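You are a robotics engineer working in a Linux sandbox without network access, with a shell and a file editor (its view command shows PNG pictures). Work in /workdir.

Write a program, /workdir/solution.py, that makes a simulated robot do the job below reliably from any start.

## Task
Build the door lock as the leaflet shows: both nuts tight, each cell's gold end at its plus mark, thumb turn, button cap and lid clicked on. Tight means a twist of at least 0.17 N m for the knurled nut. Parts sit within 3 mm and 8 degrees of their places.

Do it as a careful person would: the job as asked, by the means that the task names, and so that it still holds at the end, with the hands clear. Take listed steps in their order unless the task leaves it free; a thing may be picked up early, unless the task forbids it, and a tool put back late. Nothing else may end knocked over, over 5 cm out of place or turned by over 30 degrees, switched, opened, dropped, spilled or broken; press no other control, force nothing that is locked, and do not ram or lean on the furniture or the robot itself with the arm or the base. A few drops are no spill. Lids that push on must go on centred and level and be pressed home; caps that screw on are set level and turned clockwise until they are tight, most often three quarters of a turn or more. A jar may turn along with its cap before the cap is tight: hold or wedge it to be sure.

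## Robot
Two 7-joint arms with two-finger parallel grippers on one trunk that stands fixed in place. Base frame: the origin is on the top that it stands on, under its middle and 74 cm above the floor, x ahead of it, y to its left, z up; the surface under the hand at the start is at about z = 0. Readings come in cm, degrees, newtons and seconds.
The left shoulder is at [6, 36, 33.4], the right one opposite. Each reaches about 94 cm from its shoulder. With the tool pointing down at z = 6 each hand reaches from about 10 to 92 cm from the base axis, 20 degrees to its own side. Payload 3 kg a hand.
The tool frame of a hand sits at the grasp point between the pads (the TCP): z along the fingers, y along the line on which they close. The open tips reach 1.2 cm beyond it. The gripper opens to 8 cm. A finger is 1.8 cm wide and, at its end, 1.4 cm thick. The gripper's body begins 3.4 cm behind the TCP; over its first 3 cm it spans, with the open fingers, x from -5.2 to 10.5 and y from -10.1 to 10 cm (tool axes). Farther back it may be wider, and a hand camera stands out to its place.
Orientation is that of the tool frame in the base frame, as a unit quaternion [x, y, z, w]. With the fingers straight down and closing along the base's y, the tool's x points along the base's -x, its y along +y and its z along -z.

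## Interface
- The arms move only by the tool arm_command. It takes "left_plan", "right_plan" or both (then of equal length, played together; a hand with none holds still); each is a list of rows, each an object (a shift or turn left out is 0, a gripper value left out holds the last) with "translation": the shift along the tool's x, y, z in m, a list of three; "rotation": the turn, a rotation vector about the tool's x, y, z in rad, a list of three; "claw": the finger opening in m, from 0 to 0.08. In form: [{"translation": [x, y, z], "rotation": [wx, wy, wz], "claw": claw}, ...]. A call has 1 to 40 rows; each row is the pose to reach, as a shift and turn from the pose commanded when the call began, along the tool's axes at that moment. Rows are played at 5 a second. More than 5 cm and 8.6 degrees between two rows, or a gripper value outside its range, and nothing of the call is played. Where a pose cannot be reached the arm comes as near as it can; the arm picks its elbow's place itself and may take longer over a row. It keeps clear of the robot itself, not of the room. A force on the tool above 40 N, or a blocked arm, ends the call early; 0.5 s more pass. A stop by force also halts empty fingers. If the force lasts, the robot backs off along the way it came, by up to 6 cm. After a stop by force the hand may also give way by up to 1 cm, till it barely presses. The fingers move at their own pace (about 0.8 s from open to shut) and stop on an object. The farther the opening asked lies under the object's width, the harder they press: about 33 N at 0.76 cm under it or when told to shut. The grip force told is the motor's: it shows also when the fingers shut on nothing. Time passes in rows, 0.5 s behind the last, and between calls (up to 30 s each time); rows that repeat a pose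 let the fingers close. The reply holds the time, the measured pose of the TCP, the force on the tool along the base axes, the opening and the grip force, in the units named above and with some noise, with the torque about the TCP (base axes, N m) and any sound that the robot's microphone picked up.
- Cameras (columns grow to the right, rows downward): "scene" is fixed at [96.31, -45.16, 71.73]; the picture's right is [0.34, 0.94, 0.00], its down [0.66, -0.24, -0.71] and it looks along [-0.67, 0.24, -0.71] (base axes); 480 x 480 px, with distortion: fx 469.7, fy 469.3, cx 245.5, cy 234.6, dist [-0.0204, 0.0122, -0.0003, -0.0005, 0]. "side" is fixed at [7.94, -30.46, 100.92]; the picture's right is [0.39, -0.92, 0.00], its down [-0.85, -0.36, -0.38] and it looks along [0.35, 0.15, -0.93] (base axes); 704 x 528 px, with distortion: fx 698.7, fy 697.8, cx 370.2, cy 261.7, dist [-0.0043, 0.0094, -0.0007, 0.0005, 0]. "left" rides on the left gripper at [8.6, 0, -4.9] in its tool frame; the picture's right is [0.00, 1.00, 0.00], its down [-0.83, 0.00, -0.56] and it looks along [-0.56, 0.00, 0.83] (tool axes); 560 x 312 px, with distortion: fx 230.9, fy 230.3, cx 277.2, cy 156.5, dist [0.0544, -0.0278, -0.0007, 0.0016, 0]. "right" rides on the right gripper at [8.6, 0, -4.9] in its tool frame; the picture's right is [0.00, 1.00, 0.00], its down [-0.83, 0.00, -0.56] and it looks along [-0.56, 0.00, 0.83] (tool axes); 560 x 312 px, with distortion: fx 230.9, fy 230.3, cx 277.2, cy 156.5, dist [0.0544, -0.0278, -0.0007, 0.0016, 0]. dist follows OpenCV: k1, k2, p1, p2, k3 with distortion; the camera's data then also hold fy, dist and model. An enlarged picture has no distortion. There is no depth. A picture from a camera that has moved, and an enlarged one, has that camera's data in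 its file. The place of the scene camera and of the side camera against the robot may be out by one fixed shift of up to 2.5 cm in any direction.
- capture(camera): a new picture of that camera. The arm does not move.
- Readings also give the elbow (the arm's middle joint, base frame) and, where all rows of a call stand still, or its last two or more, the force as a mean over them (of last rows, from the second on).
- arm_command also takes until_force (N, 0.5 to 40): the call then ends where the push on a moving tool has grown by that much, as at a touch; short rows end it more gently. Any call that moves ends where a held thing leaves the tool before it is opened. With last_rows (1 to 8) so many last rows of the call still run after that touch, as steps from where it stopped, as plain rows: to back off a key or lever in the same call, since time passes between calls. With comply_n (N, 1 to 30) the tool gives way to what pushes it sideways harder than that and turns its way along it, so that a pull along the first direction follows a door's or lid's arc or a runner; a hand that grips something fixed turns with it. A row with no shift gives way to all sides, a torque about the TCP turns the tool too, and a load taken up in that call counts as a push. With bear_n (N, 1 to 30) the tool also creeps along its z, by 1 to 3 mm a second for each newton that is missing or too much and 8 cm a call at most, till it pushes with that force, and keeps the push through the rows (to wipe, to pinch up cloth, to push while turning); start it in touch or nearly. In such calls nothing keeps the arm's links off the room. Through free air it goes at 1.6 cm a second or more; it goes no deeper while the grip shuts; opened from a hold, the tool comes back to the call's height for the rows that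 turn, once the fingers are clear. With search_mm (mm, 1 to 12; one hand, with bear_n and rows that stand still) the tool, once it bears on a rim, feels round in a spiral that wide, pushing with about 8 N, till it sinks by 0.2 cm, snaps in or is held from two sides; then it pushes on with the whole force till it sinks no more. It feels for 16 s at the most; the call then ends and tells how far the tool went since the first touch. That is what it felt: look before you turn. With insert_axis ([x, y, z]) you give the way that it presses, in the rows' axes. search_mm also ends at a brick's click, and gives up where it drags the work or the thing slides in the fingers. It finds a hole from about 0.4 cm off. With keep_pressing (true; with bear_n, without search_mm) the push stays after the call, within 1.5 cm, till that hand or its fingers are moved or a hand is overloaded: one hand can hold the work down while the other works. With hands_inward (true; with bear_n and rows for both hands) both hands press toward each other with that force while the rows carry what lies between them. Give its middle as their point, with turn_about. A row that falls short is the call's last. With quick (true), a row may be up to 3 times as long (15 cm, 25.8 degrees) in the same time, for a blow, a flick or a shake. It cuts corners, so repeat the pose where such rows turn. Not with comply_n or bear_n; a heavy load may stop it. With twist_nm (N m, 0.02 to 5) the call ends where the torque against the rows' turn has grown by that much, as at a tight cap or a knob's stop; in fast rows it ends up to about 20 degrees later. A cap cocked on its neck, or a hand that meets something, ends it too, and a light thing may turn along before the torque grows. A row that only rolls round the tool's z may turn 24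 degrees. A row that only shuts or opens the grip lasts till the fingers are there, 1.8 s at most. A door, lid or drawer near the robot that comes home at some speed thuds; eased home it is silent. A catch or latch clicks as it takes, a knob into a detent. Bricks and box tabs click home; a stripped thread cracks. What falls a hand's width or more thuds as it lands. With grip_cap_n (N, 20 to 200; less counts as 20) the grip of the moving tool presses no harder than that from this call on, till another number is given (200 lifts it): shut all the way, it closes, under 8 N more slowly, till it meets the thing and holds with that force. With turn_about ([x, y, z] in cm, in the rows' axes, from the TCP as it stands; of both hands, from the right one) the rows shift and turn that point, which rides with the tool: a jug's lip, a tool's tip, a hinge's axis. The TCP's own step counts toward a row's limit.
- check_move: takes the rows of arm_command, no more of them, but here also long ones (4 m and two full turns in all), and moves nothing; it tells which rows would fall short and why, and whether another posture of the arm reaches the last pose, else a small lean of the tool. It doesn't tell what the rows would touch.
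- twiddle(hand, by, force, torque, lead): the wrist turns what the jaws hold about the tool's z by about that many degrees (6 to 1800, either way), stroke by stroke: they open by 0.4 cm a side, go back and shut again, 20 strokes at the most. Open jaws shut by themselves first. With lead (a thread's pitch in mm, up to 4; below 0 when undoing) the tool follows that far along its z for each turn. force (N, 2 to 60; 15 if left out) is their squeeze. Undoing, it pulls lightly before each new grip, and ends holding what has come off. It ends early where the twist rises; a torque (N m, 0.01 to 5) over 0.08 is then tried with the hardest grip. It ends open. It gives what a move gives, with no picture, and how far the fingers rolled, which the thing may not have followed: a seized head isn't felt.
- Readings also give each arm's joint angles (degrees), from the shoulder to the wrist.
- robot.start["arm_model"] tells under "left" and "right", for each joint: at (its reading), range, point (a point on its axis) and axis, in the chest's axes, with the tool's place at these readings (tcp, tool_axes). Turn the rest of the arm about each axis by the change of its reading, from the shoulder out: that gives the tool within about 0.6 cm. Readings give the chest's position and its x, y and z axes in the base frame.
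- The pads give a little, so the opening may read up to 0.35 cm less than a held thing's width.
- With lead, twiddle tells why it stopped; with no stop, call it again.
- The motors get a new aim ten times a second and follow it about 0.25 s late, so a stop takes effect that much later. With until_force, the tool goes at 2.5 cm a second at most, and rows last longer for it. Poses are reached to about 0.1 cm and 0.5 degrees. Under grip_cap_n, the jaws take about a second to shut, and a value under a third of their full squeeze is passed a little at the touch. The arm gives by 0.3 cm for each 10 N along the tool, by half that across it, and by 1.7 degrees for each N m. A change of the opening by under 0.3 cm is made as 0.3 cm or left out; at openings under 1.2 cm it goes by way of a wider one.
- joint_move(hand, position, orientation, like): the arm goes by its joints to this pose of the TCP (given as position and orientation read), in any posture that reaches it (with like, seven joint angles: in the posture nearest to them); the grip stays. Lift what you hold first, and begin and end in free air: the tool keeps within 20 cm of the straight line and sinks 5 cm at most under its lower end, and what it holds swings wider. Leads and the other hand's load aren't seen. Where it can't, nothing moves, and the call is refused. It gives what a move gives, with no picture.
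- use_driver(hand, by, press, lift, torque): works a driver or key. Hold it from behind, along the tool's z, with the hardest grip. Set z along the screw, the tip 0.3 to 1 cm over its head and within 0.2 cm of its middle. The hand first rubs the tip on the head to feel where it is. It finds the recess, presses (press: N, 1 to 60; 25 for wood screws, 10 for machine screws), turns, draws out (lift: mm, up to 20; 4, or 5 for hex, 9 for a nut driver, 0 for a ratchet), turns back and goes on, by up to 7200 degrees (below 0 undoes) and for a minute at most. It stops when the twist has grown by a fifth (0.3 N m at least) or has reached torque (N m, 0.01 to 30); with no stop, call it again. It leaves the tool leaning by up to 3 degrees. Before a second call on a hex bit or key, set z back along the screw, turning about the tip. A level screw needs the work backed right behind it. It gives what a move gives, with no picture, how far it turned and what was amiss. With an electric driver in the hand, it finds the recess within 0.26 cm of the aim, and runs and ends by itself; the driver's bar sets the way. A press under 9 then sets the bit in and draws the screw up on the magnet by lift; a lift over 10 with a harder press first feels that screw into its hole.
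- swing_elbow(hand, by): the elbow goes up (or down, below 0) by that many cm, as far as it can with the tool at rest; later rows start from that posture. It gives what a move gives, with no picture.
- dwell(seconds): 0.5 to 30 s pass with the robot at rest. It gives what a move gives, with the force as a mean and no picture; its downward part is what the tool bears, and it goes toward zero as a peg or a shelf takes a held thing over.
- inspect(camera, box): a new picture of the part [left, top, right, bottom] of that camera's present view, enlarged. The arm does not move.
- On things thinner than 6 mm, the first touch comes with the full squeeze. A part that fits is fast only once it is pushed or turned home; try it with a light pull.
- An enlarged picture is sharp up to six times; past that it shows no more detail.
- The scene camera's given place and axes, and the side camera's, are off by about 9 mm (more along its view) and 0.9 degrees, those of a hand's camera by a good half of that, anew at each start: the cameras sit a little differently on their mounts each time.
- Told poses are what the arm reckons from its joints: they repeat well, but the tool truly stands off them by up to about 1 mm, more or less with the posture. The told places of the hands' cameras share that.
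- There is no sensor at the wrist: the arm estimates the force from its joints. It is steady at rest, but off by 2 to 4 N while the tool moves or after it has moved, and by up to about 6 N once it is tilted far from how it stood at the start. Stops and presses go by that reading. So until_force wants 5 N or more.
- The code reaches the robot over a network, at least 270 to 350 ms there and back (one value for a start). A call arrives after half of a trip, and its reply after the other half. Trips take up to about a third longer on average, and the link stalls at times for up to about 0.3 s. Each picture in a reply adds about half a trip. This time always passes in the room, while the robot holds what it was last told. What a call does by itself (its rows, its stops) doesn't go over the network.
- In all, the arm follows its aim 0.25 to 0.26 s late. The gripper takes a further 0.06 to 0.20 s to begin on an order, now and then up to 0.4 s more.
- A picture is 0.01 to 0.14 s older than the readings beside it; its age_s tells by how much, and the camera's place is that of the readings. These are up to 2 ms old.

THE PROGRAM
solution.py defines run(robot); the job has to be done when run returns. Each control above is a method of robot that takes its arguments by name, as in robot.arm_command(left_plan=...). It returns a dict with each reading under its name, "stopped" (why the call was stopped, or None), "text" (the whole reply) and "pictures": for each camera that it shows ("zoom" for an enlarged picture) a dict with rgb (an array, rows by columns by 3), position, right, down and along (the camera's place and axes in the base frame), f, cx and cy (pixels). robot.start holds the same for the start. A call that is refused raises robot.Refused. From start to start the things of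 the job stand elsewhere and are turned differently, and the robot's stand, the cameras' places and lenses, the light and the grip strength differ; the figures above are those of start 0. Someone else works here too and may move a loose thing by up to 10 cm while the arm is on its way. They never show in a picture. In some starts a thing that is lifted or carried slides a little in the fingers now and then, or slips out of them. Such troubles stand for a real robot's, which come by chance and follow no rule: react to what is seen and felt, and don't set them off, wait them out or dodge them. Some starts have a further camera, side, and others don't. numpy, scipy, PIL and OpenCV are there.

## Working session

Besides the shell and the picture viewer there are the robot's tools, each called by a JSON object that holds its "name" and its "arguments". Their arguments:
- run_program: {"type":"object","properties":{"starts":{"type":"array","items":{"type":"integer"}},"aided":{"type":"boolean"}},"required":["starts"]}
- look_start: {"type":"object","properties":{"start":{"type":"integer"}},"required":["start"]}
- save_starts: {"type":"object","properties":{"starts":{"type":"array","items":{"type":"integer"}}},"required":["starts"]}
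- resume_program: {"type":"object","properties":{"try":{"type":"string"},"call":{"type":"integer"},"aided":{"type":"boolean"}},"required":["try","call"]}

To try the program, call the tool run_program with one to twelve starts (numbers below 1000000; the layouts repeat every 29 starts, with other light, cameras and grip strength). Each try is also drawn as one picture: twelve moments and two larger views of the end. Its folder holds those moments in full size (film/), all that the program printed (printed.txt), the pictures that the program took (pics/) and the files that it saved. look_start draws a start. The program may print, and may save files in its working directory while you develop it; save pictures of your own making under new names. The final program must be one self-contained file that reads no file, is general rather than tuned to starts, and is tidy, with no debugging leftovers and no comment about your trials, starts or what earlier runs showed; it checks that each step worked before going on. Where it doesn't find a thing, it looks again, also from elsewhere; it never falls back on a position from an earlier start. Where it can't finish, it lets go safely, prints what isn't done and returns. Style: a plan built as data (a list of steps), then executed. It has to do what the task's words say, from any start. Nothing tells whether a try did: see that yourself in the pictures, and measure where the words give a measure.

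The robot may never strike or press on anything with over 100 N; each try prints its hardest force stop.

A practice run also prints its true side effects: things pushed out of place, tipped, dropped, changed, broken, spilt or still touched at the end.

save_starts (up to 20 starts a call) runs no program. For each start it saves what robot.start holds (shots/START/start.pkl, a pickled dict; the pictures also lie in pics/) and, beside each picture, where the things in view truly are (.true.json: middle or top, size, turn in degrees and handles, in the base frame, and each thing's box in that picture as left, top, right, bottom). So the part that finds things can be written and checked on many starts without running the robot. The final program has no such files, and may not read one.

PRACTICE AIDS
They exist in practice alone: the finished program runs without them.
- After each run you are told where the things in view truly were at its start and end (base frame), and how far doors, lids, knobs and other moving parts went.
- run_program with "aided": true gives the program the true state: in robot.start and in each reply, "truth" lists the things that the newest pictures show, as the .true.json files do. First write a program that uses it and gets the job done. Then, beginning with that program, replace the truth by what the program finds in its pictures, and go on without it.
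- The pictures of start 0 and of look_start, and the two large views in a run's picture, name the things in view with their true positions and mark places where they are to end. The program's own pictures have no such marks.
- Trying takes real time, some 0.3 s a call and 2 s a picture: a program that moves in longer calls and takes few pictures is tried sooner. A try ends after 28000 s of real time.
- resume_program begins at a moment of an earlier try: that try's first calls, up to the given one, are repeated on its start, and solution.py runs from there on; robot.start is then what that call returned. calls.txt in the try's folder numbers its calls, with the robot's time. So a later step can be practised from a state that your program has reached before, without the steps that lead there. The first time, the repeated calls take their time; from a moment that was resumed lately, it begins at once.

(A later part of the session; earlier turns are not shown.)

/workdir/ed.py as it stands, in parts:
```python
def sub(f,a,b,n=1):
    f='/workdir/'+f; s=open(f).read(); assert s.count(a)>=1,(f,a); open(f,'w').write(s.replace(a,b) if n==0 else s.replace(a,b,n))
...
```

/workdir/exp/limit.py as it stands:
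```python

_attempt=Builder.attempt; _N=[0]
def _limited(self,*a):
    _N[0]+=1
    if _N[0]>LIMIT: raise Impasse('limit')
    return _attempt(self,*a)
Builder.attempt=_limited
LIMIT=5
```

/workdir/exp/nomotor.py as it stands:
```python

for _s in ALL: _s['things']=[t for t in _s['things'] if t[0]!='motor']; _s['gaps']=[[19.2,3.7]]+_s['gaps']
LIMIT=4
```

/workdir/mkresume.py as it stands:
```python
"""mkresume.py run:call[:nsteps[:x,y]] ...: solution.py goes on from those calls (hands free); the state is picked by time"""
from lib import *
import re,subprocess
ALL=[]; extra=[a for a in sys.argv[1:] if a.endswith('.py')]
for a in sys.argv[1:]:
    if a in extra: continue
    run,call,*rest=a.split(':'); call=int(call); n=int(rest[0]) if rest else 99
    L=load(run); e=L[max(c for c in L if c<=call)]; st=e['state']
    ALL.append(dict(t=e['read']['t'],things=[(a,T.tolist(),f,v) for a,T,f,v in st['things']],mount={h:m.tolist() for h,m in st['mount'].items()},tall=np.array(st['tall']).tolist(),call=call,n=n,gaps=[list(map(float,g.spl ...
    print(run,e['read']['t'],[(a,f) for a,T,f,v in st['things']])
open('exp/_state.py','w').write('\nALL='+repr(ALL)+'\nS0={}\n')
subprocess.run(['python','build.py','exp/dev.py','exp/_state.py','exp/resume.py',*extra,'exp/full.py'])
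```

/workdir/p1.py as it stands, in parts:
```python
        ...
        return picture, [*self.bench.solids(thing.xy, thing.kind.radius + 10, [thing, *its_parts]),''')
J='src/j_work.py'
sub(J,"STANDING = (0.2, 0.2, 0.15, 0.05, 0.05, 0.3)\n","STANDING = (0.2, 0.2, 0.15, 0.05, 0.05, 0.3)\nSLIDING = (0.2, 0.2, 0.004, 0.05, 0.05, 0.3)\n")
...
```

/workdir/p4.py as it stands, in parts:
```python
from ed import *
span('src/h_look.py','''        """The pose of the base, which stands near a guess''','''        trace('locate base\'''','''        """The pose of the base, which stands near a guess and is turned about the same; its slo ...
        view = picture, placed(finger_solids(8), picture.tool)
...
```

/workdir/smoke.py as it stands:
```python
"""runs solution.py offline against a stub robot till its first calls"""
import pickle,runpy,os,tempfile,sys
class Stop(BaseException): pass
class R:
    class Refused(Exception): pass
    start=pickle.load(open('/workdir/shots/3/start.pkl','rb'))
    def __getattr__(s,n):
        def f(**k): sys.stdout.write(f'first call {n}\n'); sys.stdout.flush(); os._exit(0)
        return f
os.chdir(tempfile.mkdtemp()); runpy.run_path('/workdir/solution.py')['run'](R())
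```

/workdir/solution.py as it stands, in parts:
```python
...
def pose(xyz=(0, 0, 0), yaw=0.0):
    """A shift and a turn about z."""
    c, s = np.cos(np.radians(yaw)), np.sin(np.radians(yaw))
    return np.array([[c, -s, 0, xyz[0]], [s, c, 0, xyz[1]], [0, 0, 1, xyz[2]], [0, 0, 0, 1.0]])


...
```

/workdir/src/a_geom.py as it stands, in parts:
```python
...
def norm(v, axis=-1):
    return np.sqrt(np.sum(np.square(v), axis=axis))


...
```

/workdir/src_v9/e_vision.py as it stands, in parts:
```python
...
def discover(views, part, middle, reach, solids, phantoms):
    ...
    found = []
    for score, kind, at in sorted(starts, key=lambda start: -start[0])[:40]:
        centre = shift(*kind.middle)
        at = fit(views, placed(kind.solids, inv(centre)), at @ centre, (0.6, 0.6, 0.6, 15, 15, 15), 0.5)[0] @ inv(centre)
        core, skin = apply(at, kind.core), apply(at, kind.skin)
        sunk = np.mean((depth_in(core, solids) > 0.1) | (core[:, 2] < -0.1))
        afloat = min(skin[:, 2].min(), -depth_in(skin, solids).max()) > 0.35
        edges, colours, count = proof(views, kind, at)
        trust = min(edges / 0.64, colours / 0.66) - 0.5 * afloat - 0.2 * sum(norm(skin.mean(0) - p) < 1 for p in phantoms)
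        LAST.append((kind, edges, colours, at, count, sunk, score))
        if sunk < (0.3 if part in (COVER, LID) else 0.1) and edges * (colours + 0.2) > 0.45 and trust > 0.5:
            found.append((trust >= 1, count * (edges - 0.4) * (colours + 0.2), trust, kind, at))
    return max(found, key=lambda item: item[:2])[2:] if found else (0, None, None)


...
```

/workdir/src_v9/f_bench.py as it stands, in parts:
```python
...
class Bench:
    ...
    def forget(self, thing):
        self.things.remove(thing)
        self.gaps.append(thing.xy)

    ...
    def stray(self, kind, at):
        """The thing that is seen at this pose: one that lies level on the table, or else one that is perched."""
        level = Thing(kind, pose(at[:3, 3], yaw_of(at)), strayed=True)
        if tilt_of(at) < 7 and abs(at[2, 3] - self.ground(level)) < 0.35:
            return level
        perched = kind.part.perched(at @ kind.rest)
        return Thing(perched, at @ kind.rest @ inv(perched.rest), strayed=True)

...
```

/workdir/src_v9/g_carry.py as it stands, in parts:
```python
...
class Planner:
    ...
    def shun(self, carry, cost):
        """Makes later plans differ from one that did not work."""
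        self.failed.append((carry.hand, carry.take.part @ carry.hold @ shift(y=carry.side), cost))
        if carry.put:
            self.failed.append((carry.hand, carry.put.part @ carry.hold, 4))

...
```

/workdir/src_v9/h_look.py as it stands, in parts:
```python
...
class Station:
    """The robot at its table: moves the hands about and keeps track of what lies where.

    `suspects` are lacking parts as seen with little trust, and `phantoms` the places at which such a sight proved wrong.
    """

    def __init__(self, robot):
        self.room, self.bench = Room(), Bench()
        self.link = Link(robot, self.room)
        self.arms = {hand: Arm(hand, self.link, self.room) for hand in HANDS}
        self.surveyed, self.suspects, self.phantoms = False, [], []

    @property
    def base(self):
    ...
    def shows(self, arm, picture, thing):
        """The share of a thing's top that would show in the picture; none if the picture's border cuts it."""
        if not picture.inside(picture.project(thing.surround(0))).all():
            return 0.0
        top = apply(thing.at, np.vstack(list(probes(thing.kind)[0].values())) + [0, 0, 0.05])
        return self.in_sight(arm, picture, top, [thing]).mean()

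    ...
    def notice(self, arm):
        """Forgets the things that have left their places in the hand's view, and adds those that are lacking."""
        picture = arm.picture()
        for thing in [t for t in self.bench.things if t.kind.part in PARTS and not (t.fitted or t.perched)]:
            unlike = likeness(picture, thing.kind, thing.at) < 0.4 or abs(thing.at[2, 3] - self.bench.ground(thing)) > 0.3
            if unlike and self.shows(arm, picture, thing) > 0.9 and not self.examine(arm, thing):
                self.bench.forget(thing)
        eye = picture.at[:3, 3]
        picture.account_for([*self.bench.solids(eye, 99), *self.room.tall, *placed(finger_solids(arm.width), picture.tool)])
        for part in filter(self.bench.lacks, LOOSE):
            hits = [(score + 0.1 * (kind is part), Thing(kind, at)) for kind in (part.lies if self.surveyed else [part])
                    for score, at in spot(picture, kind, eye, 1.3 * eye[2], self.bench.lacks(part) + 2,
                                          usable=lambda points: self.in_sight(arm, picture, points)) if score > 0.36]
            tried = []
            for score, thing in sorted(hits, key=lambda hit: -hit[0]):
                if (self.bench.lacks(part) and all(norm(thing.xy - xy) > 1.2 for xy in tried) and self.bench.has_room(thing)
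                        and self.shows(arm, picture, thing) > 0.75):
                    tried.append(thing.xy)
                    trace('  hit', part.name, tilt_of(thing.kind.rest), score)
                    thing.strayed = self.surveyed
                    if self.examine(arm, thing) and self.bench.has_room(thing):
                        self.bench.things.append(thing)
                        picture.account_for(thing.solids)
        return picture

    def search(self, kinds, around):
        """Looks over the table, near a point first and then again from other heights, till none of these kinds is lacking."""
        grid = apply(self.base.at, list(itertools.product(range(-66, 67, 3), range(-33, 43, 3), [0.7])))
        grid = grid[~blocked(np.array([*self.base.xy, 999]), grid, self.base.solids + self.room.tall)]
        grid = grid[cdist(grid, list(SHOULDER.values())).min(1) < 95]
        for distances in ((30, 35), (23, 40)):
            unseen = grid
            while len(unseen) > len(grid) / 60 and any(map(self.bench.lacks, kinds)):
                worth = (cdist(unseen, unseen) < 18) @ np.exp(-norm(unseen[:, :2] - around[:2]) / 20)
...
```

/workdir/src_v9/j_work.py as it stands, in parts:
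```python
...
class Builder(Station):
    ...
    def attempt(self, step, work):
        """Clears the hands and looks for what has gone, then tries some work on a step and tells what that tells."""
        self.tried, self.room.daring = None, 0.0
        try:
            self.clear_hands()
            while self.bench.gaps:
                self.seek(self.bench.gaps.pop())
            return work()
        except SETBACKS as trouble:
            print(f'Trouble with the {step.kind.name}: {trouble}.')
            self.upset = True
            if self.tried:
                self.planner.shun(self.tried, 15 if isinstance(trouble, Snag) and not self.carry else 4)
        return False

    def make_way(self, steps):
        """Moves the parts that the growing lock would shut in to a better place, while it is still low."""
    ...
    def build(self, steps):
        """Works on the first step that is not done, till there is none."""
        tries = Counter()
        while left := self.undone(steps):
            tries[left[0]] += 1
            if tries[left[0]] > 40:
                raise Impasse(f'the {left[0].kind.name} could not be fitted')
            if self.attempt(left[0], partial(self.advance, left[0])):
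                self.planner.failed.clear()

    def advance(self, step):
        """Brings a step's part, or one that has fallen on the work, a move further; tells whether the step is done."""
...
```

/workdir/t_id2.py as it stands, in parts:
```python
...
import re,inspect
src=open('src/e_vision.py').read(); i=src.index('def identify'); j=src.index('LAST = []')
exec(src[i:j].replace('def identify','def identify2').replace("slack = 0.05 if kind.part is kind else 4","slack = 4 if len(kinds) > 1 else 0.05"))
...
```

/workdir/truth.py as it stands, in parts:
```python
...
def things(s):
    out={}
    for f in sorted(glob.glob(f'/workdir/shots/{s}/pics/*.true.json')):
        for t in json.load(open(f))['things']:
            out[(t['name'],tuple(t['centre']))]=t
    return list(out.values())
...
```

```bash
cd /workdir && grep -v "  hit\|None \['" runs/052_start102/trace.txt | sed 's/\[(\[.*//' | cut -c1-170 | grep -v station | head -70; grep -c station runs/052_start102/trace.txt; grep -c examine runs/052_start102/trace.txt
```

```text
274: examine cell [19.43 4.28 0.00] -158.47 0 ['0:0.73/0.81', '0:0.60/0.38', '90:0.45/0.30', '90:0.49/0.33', '90:0.45/0.29', '90:0.47/0.27', '90:0.36/0.17', '90:0.33/0.17
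287: examine motor [19.09 3.13 0.00] -57.83 90 ['90:0.63/0.38', '90:0.14/0.05', '90:0.14/0.05', '90:0.10/0.03', '90:0.09/0.03', '90:0.20/0.07', '90:0.33/0.14', '90:0.23/0
294:    !! trouble: joint_move was refused: it found no way there; nothing moved
293: REFUSED joint_move joint_move was refused: it found no way there; nothing moved [-10.04 -10.01 61.23] [85.79 -81.20 15.38 155.18 57.16 51.35 61.19]
307: examine large gear [5.73 12.86 0.00] -3.12 0 ['0:0.71/0.72', '0:0.71/0.72', '0:0.18/0.10'] TRUE [-0.07 -0.06 0.00] -7 tilt 0
328:    !! trouble: no hand can look there
328:    !! trouble: no hand can look there
338: examine cell [20.15 5.32 0.00] -158.95 0 ['0:0.58/0.45', '0:0.65/0.30', '0:0.39/0.28', '0:0.38/0.17', '0:0.51/0.22', '0:0.33/0.16'] FALSE [0.78 0.80 -1.70] -179 tilt
338:    !! trouble: no hand can look there
338:    !! trouble: no hand can look there
338:    !! trouble: no hand can look there
338:    !! trouble: no hand can look there
342: examine nut [58.62 -46.35 0.00] -1.74 0 ['0:0.90/0.78'] TRUE [0.03 0.07 0.00] -6 tilt 0
347:    !! trouble: no hand can look there
357:    !! trouble: no hand can look there
357:    !! trouble: no hand can look there
357:    !! trouble: no hand can look there
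361: examine board [15.80 -15.53 0.00] 57.95 0 ['0:0.89/0.54', '0:0.12/0.06'] TRUE [0.17 0.09 0.00] -0 tilt 0
372:    !! trouble: no hand can look there
374:    !! trouble: joint_move was refused: it found no way there; nothing moved
373: REFUSED joint_move joint_move was refused: it found no way there; nothing moved [-3.28 -12.65 63.15] [95.90 -79.77 -2.32 150.15 35.49 61.88 4.22]
386:    !! trouble: joint_move was refused: it found no way there; nothing moved
385: REFUSED joint_move joint_move was refused: it found no way there; nothing moved [-18.76 -25.63 61.28] [142.95 -85.00 2.50 160.00 39.90 44.68 38.36]
386:    !! trouble: joint_move was refused: it found no way there; nothing moved
385: REFUSED joint_move joint_move was refused: it found no way there; nothing moved [-0.77 -6.36 60.42] [101.69 -70.11 -8.44 150.36 30.42 54.02 43.94]
389: examine cell [19.88 5.50 0.00] -157.53 0 ['0:0.53/0.35', '0:0.64/0.29', '0:0.79/0.63', '0:0.64/0.29', '0:0.15/0.08', '0:0.21/0.09', '90:0.33/0.33', '90:0.34/0.32', '
395:    !! trouble: no hand can look there
395:    !! trouble: no hand can look there
412:    !! trouble: no hand can look there
412:    !! trouble: no hand can look there
436:    !! trouble: joint_move was refused: it found no way there; nothing moved
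435: REFUSED joint_move joint_move was refused: it found no way there; nothing moved [-1.10 -4.60 56.45] [91.69 -72.58 1.80 159.47 42.78 42.85 80.38]
436:    !! trouble: joint_move was refused: it found no way there; nothing moved
435: REFUSED joint_move joint_move was refused: it found no way there; nothing moved [-3.54 -7.93 64.66] [99.36 -76.31 0.55 154.73 45.61 39.26 80.91]
473: examine cell [20.26 4.73 0.00] -160.04 0 ['0:0.39/0.14', '0:0.34/0.10', '0:0.57/0.62', '0:0.60/0.40', '90:0.31/0.33', '90:0.31/0.32', '90:0.30/0.32', '90:0.30/0.29',
501: examine cell [18.36 4.73 0.00] -160.08 0 ['0:0.37/0.16', '0:0.39/0.15', '0:0.66/0.75', '0:0.59/0.37', '0:0.62/0.34', '0:0.56/0.35', '90:0.40/0.28', '90:0.33/0.20', '
512:    !! trouble: joint_move was refused: it found no way there; nothing moved
511: REFUSED joint_move joint_move was refused: it found no way there; nothing moved [5.67 -7.63 77.48] [73.80 -62.59 0.03 125.90 35.50 61.91 61.27]
517: examine cell [19.39 4.30 0.00] -159.35 0 ['0:0.54/0.29', '0:0.50/0.20', '0:0.38/0.25', '0:0.36/0.15', '0:0.14/0.06', '0:0.24/0.10', '90:0.29/0.35', '90:0.31/0.36', '
534:    !! trouble: joint_move was refused: it found no way there; nothing moved
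533: REFUSED joint_move joint_move was refused: it found no way there; nothing moved [-9.58 -17.27 74.91] [117.44 -75.15 11.93 137.57 -24.45 51.75 -24.41]
542:    !! trouble: no hand can look there
560: examine cell [19.69 4.40 0.00] -155.56 0 ['0:0.52/0.34', '0:0.57/0.26', '0:0.73/0.67', '0:0.60/0.29', '0:0.21/0.10', '0:0.17/0.09', '90:0.36/0.36', '90:0.36/0.37', '
568:    !! trouble: no hand can look there
568:    !! trouble: no hand can look there
568:    !! trouble: no hand can look there
571: examine cell [19.90 4.87 0.00] -158.62 0 ['0:0.40/0.13', '0:0.40/0.12', '0:0.71/0.76', '0:0.71/0.48', '90:0.32/0.33', '90:0.28/0.23', '90:0.41/0.27', '90:0.43/0.29',
592: examine small gear [50.28 -26.36 0.00] -116.88 0 ['0:0.79/0.83'] TRUE [0.09 -0.04 0.00] -1 tilt 0
613:    !! trouble: no hand can look there
613:    !! trouble: no hand can look there
617: examine cell [18.41 4.99 0.00] -159.50 0 ['0:0.54/0.24', '0:0.57/0.20', '0:0.69/0.58', '0:0.62/0.28', '0:0.19/0.08', '0:0.18/0.08', '90:0.30/0.28', '90:0.34/0.31', '
647:    !! trouble: no free way for the left arm
673: examine cell [20.08 5.17 0.00] -160.84 0 ['0:0.16/0.08', '0:0.18/0.06', '0:0.68/0.64', '0:0.48/0.26', '0:0.42/0.25', '0:0.52/0.27', '90:0.33/0.33', '90:0.35/0.31', '
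702:    !! trouble: no hand can look there
785: examine cell [19.94 4.19 0.00] -160.18 0 ['0:0.25/0.12', '0:0.26/0.09', '0:0.59/0.64', '0:0.49/0.30', '90:0.43/0.38', '90:0.42/0.36', '90:0.41/0.30', '90:0.45/0.31',
786: examine motor [18.95 3.15 0.00] -59.20 90 ['90:0.50/0.37', '90:0.16/0.06', '90:0.13/0.05', '90:0.17/0.07', '90:0.14/0.05', '90:0.23/0.09', '90:0.29/0.11', '90:0.16/0
826:    !! trouble: joint_move was refused: it found no way there; nothing moved
825: REFUSED joint_move joint_move was refused: it found no way there; nothing moved [-3.20 -7.58 58.25] [111.41 -78.19 -5.11 160.00 8.05 39.79 83.32]
832:    !! trouble: joint_move was refused: it found no way there; nothing moved
831: REFUSED joint_move joint_move was refused: it found no way there; nothing moved [-11.71 -17.68 58.47] [149.75 -85.00 -8.18 156.25 -13.91 56.45 93.03]
832:    !! trouble: joint_move was refused: it found no way there; nothing moved
831: REFUSED joint_move joint_move was refused: it found no way there; nothing moved [12.39 -6.54 67.30] [132.65 -85.00 -28.66 140.20 -23.00 55.46 86.28]
832:    !! trouble: joint_move was refused: it found no way there; nothing moved
831: REFUSED joint_move joint_move was refused: it found no way there; nothing moved [45.09 -11.93 64.33] [115.56 -85.00 -49.15 124.16 -32.10 54.47 79.53]
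832:    !! trouble: joint_move was refused: it found no way there; nothing moved
831: REFUSED joint_move joint_move was refused: it found no way there; nothing moved [41.93 -10.68 60.69] [64.35 -40.02 -23.80 122.83 -2.61 63.15 63.26]
841:    !! trouble: no hand can look there
841:    !! trouble: no hand can look there
841:    !! trouble: no hand can look there
841:    !! trouble: no hand can look there
54
364
```

```bash
cd /workdir && python - <<'EOF'
from ed import *
sub('src/e_vision.py','- 0.5 * afloat','- 0.3 * afloat')
sub('src/h_look.py','''    `suspects` are lacking parts as seen with little trust, and `phantoms` the places at which such a sight proved wrong.
''','''    `suspects` are lacking parts as seen with little trust, and `phantoms` the places at which such a sight proved wrong.
    `doubted` are the places of strays that gave trouble, and `misread` those where one view alone is not believed for now.
''')
sub('src/h_look.py','''        self.surveyed, self.suspects, self.phantoms = False, [], []
''','''        self.surveyed, self.suspects, self.phantoms = False, [], []
        self.doubted, self.misread = [], []
''')
sub('src/h_look.py','''                        and self.shows(arm, picture, thing) > 0.75):
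''','''                        and all(norm(thing.xy - xy) > 5 for xy in self.misread) and self.shows(arm, picture, thing) > 0.75):
''')
sub('src/h_look.py','''                self.bench.things.append(thing)

    # -- getting''','''                self.bench.things.append(thing)
        self.misread = []

    def doubt(self, thing):
        """Notes trouble with a stray. It may lie on something, so every second time it is to be found from several sides."""
        self.doubted.append(thing.xy)
        if sum(norm(thing.xy - xy) < 3 for xy in self.doubted) % 2 == 0:
            self.misread.append(thing.xy)
            if thing in self.bench.things:
                self.bench.forget(thing)

    # -- getting''')
sub('src/j_work.py','''                self.planner.shun(self.tried, 15 if isinstance(trouble, Snag) and not self.carry else 4)
''','''                self.planner.shun(self.tried, 15 if isinstance(trouble, Snag) and not self.carry else 4)
                if self.tried.thing.strayed and not (self.carry or self.tried.thing.fitted):
                    self.doubt(self.tried.thing)
''')
sub('src/j_work.py','''                self.planner.failed.clear()
''','''                self.planner.failed.clear()
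                self.doubted.clear()
''')
EOF
grep -n "== \|lie as\|under the hand\|study cell\|met some" runs/052_start102/trace.txt | sed 's/\[(\[.*//' | cut -c1-170; sed -i 's/LIMIT=4/LIMIT=8/' exp/nomotor.py; python mkresume.py 050_start102:259:1:17,12 exp/limit.py exp/nomotor.py >/dev/null
```

```text
823:962: == cell relay right 14.49 1.40 0.00 2151.90 daring 0.00 
826:973:    !! trouble: it does not lie as it did
831:988: study cell [18.66 5.69 2.50] 3 1.47 7.50 (0, [19.1, 4.7, 2.3], 17) ['0.94/0.97', '0.94/0.97', '0.91/0.98'] 
832:988: == cell clearing right 7.47 3.46 0.00 2210.40 daring 0.00 
843:1013: study cell [19.17 4.75 2.50] 3 1.39 7.50 (0, [18.2, 4.4, 2.3], 4) ['0.89/0.96', '0.89/0.96', '0.89/0.96'] 
844:1013: == cell clearing right 5.37 1.42 0.00 2268.10 daring 0.00 
```

```bash
cd /workdir && sed -n '1500,1680p' runs/049_start102/calls.txt | awk '{printf "%s ",substr($4,1,1)=="j"?"J":substr($4,1,1)=="c"?"\nC":substr($4,1,1)}' | head -60; echo; sed -n 823,846p runs/052_start102/trace.txt | sed 's/\[(\[.*//' | cut -c1-200; python near.py 049_start102 19.3 4 1.5 1560 1760 16 16
```

```text
i i J J J J J a 
C i i i i a J 
C i i J a 
C i i i J J a 
C i a J J a 
C i i i J J J J a 
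C i J J J 
C i J a 
C i i i J a 
C i J a 
C i a J 
C i i J a 
C i i i J a 
C i i i i i a J 
C i i i J a i J a i J J J J J J J a i J a i J J a i J J a i J a i J a i J J a i J a i J a i J a i J a i J a i J J a i J J 
C i i J a 
C i i i J a 
C i i i i a J J J J 
962: == cell relay right 14.49 1.40 0.00 2151.90 daring 0.00 
971: examine cell [19.91 5.34 0.00] -157.46 0 ['0:0.22/0.07', '0:0.24/0.07', '0:0.63/0.61', '0:0.44/0.26', '0:0.31/0.16', '0:0.23/0.12'] FALSE [-0.44 0.99 -1.70] 180 tilt 169
973: examine cell [18.66 5.69 0.00] -159.17 None ['0:0.21/0.11', '0:0.32/0.14', '0:0.43/0.22', '0:0.49/0.24', '0:0.52/0.24', '0:0.43/0.27'] FALSE [-0.44 0.99 -1.70] 180 tilt 169
973:    !! trouble: it does not lie as it did
976:   hit cell 90.00 0.82
977: examine cell [27.15 6.54 0.00] -74.13 None ['90:0.30/0.28', '90:0.29/0.28', '90:0.30/0.26', '90:0.30/0.23', '90:0.31/0.22', '90:0.27/0.21', '90:0.32/0.23', '90:0.29/0.24', '90:0.29/0.21', '90:0.3
977:   hit cell 90.00 0.68
978: examine cell [26.28 5.31 0.00] 19.78 None ['90:0.22/0.14', '90:0.28/0.20', '90:0.26/0.18', '90:0.25/0.18', '90:0.28/0.13', '90:0.27/0.13', '90:0.21/0.10', '90:0.16/0.10', '90:0.29/0.16', '90:0.14
988: study cell [18.66 5.69 2.50] 3 1.47 7.50 (0, [19.1, 4.7, 2.3], 17) ['0.94/0.97', '0.94/0.97', '0.91/0.98'] 
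988: == cell clearing right 7.47 3.46 0.00 2210.40 daring 0.00 
994: near [0.04 0.02 -0.04 0.00 0.00 -0.07] 0.99 TRUE [-0.13 0.01 -0.05] 180 tilt 169
996: grip [0.01 0.02 -0.02 -0.10 -0.06 0.02] 1.28 3.46 [26.10]
997:    !! trouble: the fingers did not get it right
1001: examine motor [19.19 3.78 0.00] -68.52 0 ['0:0.51/0.34', '0:0.51/0.34', '90:0.32/0.24', '90:0.28/0.16', '90:0.13/0.05', '90:0.23/0.10', '90:0.19/0.08', '90:0.18/0.08', '90:0.23/0.11', '90:0.16/0
1001:   hit cell 90.00 0.83
1002: examine cell [26.96 6.58 0.00] -73.42 None ['90:0.33/0.29', '90:0.31/0.30', '90:0.29/0.24', '90:0.26/0.19', '90:0.25/0.19', '90:0.26/0.20', '90:0.32/0.26', '90:0.27/0.22', '90:0.28/0.23', '90:0.
1002:   hit cell 90.00 0.73
1003: examine cell [17.31 2.86 0.00] 111.14 0 ['90:0.45/0.34', '90:0.33/0.23', '90:0.45/0.25', '90:0.43/0.31', '90:0.41/0.32', '90:0.45/0.32', '90:0.43/0.33', '90:0.46/0.38', '90:0.39/0.30', '90:0.35/
1003:   hit cell 90.00 0.69
1004: examine cell [26.03 5.73 0.00] 19.95 None ['90:0.30/0.21', '90:0.38/0.27', '90:0.29/0.21', '90:0.33/0.24', '90:0.34/0.29', '90:0.32/0.27', '90:0.32/0.27', '90:0.39/0.35', '90:0.33/0.31', '90:0.1
1013: study cell [19.17 4.75 2.50] 3 1.39 7.50 (0, [18.2, 4.4, 2.3], 4) ['0.89/0.96', '0.89/0.96', '0.89/0.96'] 
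1013: == cell clearing right 5.37 1.42 0.00 2268.10 daring 0.00 
1018: near [0.04 -0.01 -0.01 -0.01 0.00 0.19] 0.93 TRUE [-0.01 -0.06 -0.05] 179 tilt 169
1020: grip [-0.00 -0.08 0.01 -0.02 0.25 -0.23] 1.28 1.42 [25.50]
28
```

View /workdir/view/a.png

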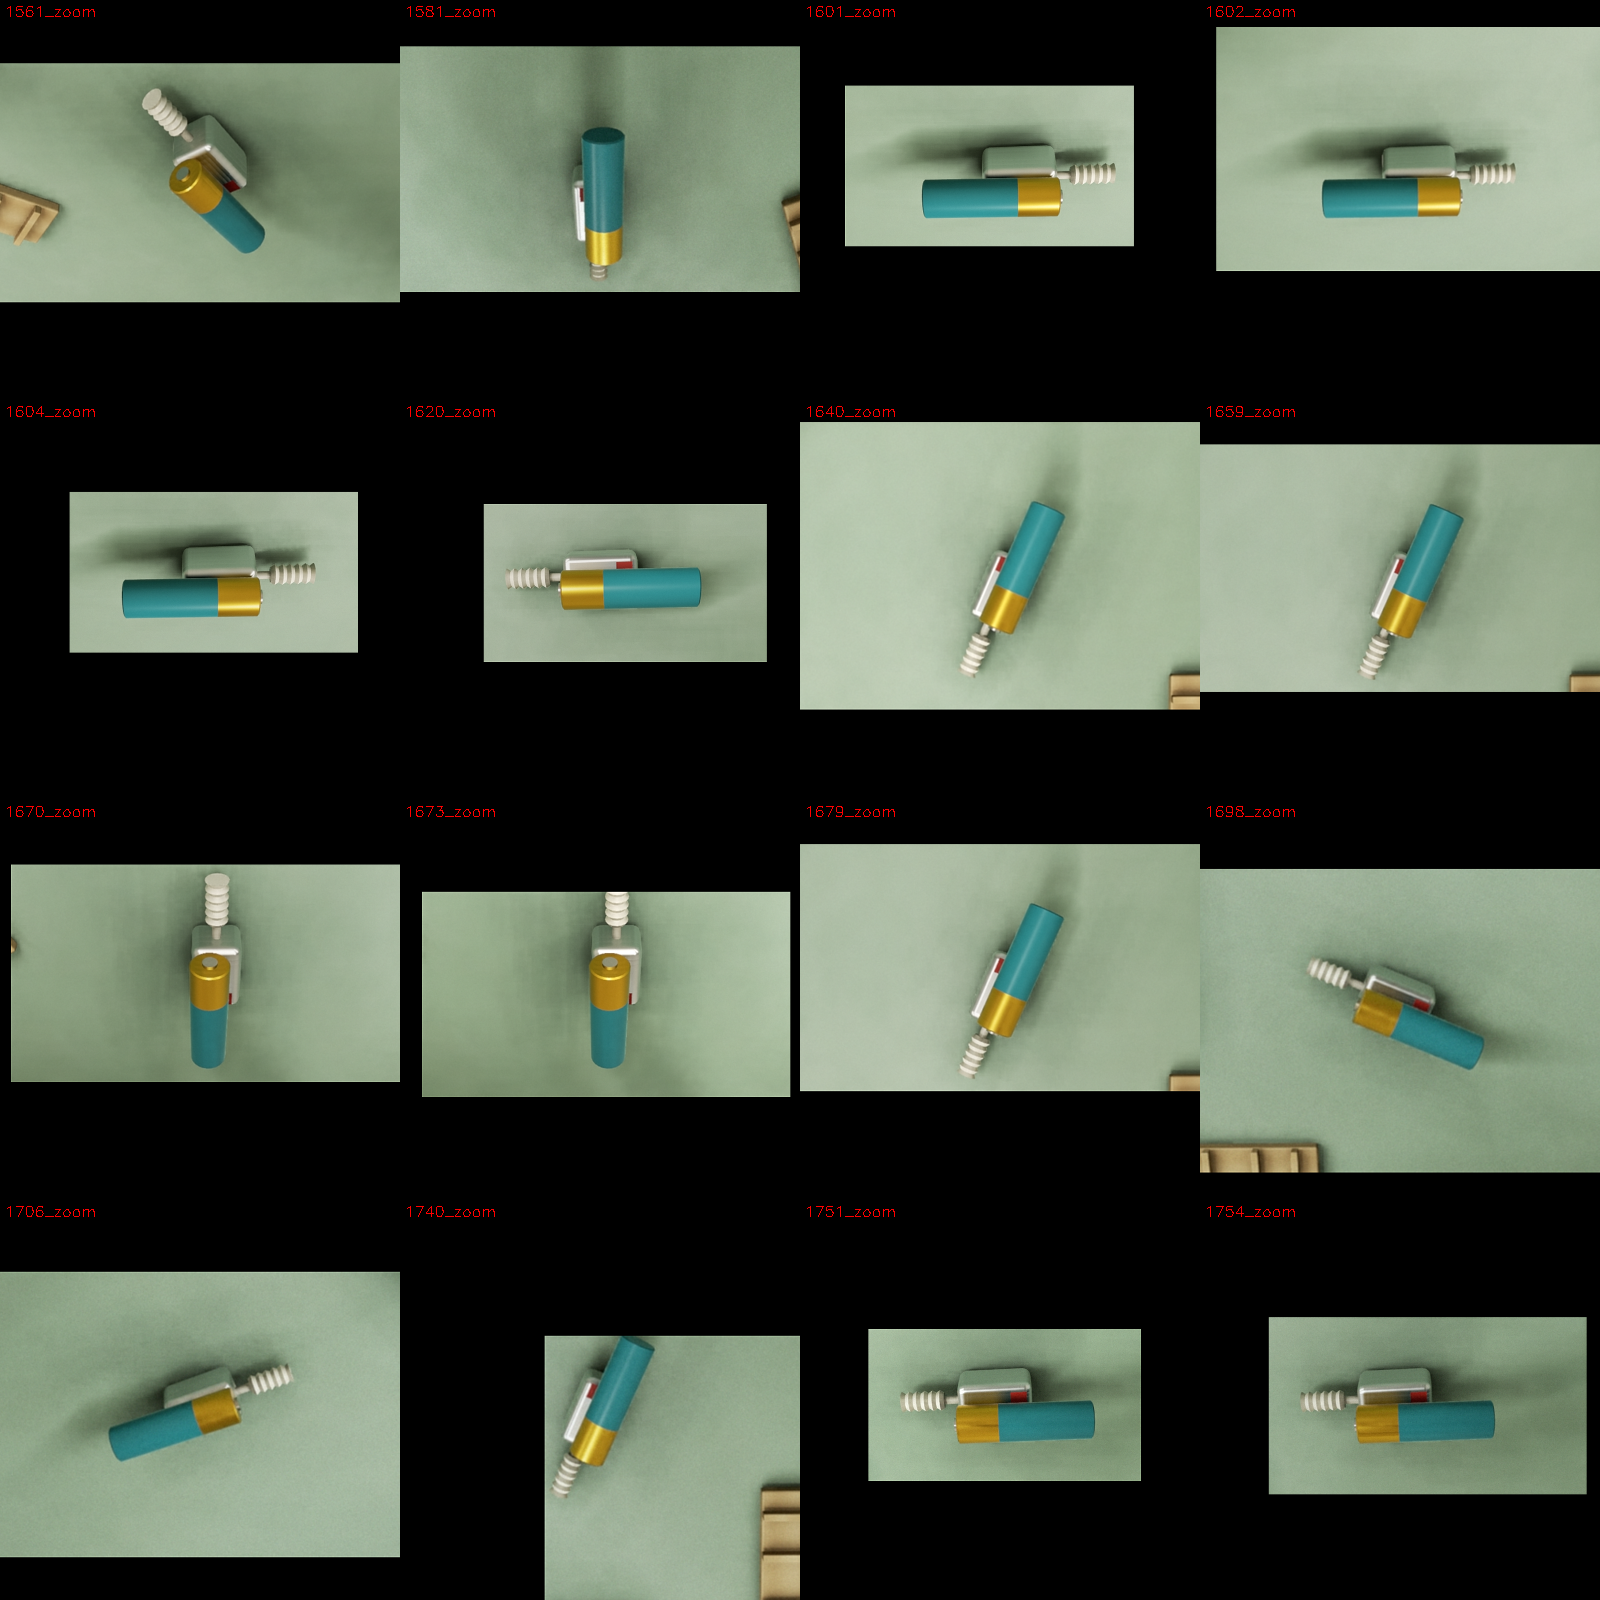

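```bash
cd /workdir && cat > exp/nomotor.py <<'EOF'

for _s in ALL:
    _s['things']=[(t[0],pose((78,-45,0)).tolist(),*t[2:]) if t[0]=='motor' else t for t in _s['things']]; _s['gaps']=[[19.9,5.0]]
LIMIT=9
EOF
python mkresume.py 050_start102:259:1:17,12 exp/limit.py exp/nomotor.py >/dev/null; python -c "import ast;ast.parse(open('solution.py').read())"
```

```text
(no output)
```

{"name": "resume_program", "arguments": {"try": "049_start102", "call": 259, "aided": true}}

```text
start 102: the program ran to its end; ended at 729 s after 111 calls; force stops 0; side effects: none; picture: runs/053_start102/film.png
truly, at the start (base frame, cm): dead bolt middle [23.3, -25.7, 0.7], turned -38.0 degrees; round buzzer middle [57.9, -21.5, 0.7], turned -158.0 degrees; worm motor middle [19.6, 2.7, 0.9], turned -68.0 degrees; large gear middle [5.7, 12.7, 0.8], turned 160.0 degrees; small gear middle [11.5, -24.6, 0.8], turned 108.0 degrees; circuit board middle [15.8, -15.6, 0.8], turned 58.0 degrees; lock cover middle [75.5, -20.4, 2.3], turned 20.0 degrees; teal cell middle [17.3, 11.0, 0.7], turned 14.0 degrees; teal cell middle [26.1, 10.2, 0.7], turned -8.0 degrees; teal cell middle [37.3, 7.7, 0.7], turned 172.0 degrees; teal cell middle [40.6, 4.2, 0.7], turned -36.0 degrees; knurled nut middle [47.6, -38.3, 0.7], turned 65.0 degrees; knurled nut middle [58.5, -46.3, 0.7], turned 125.0 degrees; thumb turn middle [49.7, -17.5, 1.1], turned 98.0 degrees; red button cap middle [57.8, -11.5, 0.6], turned 138.0 degrees; battery lid middle [45.4, -8.0, 1.6], turned -33.0 degrees
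truly, at the end (base frame, cm): dead bolt middle [23.3, -25.7, 0.7], turned -38.0 degrees; worm motor middle [19.6, 2.6, 0.9], turned -68.0 degrees; large gear middle [5.7, 12.7, 0.8], turned 160.0 degrees; small gear middle [50.4, -26.4, 0.8], turned 80.0 degrees; circuit board middle [15.8, -15.6, 0.8], turned 58.0 degrees; lock cover middle [75.5, -20.4, 2.3], turned 20.0 degrees; teal cell middle [28.8, -13.9, 2.3], turned -45.0 degrees; teal cell middle [27.5, -12.7, 2.3], turned -44.0 degrees; teal cell middle [24.9, -10.2, 2.3], turned 135.0 degrees; teal cell middle [26.3, -11.4, 2.3], turned 134.0 degrees; knurled nut middle [47.6, -38.3, 0.7], turned 65.0 degrees; knurled nut middle [58.5, -46.3, 0.7], turned 125.0 degrees; red button cap middle [57.8, -11.5, 0.6], turned 138.0 degrees; battery lid middle [45.4, -8.0, 1.6], turned -33.0 degrees
The lock is built.
```

```bash
cd /workdir && grep "== \|!!\|study\|examine cell.* 0 \[\|grip\|PRINT\|Trace" runs/053_start102/trace.txt | sed 's/\[(\[.*//' | cut -c1-150
```

```text
265: examine cell [19.02 4.88 0.00] -157.51 0 ['0:0.59/0.65', '0:0.55/0.35', '0:0.60/0.66', '0:0.55/0.37', '0:0.50/0.25', '0:0.45/0.27', '90:0.48/0.33
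265: == cell relay right 19.19 5.00 0.00 514.40 daring 0.00 
272:    !! trouble: it does not lie as it did
277: examine cell [19.09 4.92 0.00] -157.27 0 ['0:0.54/0.59', '0:0.48/0.32', '0:0.54/0.59', '0:0.47/0.30', '0:0.41/0.20', '0:0.44/0.27', '90:0.39/0.27
277: == cell relay right 19.87 5.00 0.00 533.60 daring 0.00 
284:    !! trouble: it does not lie as it did
298: study cell [19.15 4.72 2.50] 3 1.13 7.50 (0, [19.2, 4.6, 2.3], 3) ['0.91/0.99', '0.92/0.98', '0.90/0.99'] 
298: == cell clearing right 6.67 1.42 0.00 569.30 daring 0.00 
305: grip [0.01 -0.03 0.04 -0.07 -0.09 -0.08] 1.28 1.42 [25.40]
315: examine cell [26.92 13.36 0.00] -158.90 0 ['0:0.98/1.17', '0:0.81/0.57', '90:0.54/0.53', '90:0.51/0.47', '90:0.49/0.43', '90:0.53/0.42', '90:0.51
315: == cell relay right 16.94 5.00 0.00 606.90 daring 0.00 
319: examine cell [26.99 13.35 0.00] -159.42 0 ['0:0.93/1.12', '0:0.79/0.56', '90:0.15/0.13', '90:0.15/0.11', '90:0.15/0.11', '90:0.15/0.11', '90:0.14
321: examine cell [26.95 13.38 0.00] -159.62 0 ['0:0.99/0.71', '0:0.86/0.41', '0:0.93/0.61', '0:0.84/0.41', '0:0.69/0.29', '0:0.58/0.27'] TRUE [-0.06 
324: grip [-0.01 0.01 -0.03 0.04 -0.23 -0.16] 4.92 5.00 [26.00]
332: == cell direct left 23.51 5.00 0.00 647.80 daring 0.00 
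342: examine cell [22.82 4.80 0.00] 45.02 0 ['0:0.99/1.17', '0:0.87/0.60'] TRUE [-0.12 -0.01 0.00] -178 tilt 169
344: examine cell [22.68 4.69 0.00] 46.67 0 ['0:0.97/0.81', '0:0.86/0.48'] TRUE [-0.12 -0.04 0.00] -178 tilt 169
347: grip [-0.05 0.04 -0.01 0.02 0.26 0.17] 4.92 5.00 [26.00]
370: PRINT The lock is built.
```

```bash
cd /workdir && python final.py && python smoke.py && cp solution.py final_v2.py && diff final_v1.py final_v2.py
```

```text
2570 lines, longest 138
first call joint_move
1327c1327
<         trust = min(edges / 0.64, colours / 0.66) - 0.5 * afloat - 0.2 * sum(norm(skin.mean(0) - p) < 1 for p in phantoms)
---
>         trust = min(edges / 0.64, colours / 0.66) - 0.3 * afloat - 0.2 * sum(norm(skin.mean(0) - p) < 1 for p in phantoms)
1821a1822
>     `doubted` are the places of strays that gave trouble, and `misread` those where one view alone is not believed for now.
1828a1830
>         self.doubted, self.misread = [], []
1926c1928
<                         and self.shows(arm, picture, thing) > 0.75):
---
>                         and all(norm(thing.xy - xy) > 5 for xy in self.misread) and self.shows(arm, picture, thing) > 0.75):
1988a1991,1999
>         self.misread = []
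> 
>     def doubt(self, thing):
>         """Notes trouble with a stray. It may lie on something, so every second time it is to be found from several sides."""
>         self.doubted.append(thing.xy)
>         if sum(norm(thing.xy - xy) < 3 for xy in self.doubted) % 2 == 0:
>             self.misread.append(thing.xy)
>             if thing in self.bench.things:
>                 self.bench.forget(thing)
2170a2182,2183
>                 if self.tried.thing.strayed and not (self.carry or self.tried.thing.fitted):
>                     self.doubt(self.tried.thing)
2193a2207
>                 self.doubted.clear()
```

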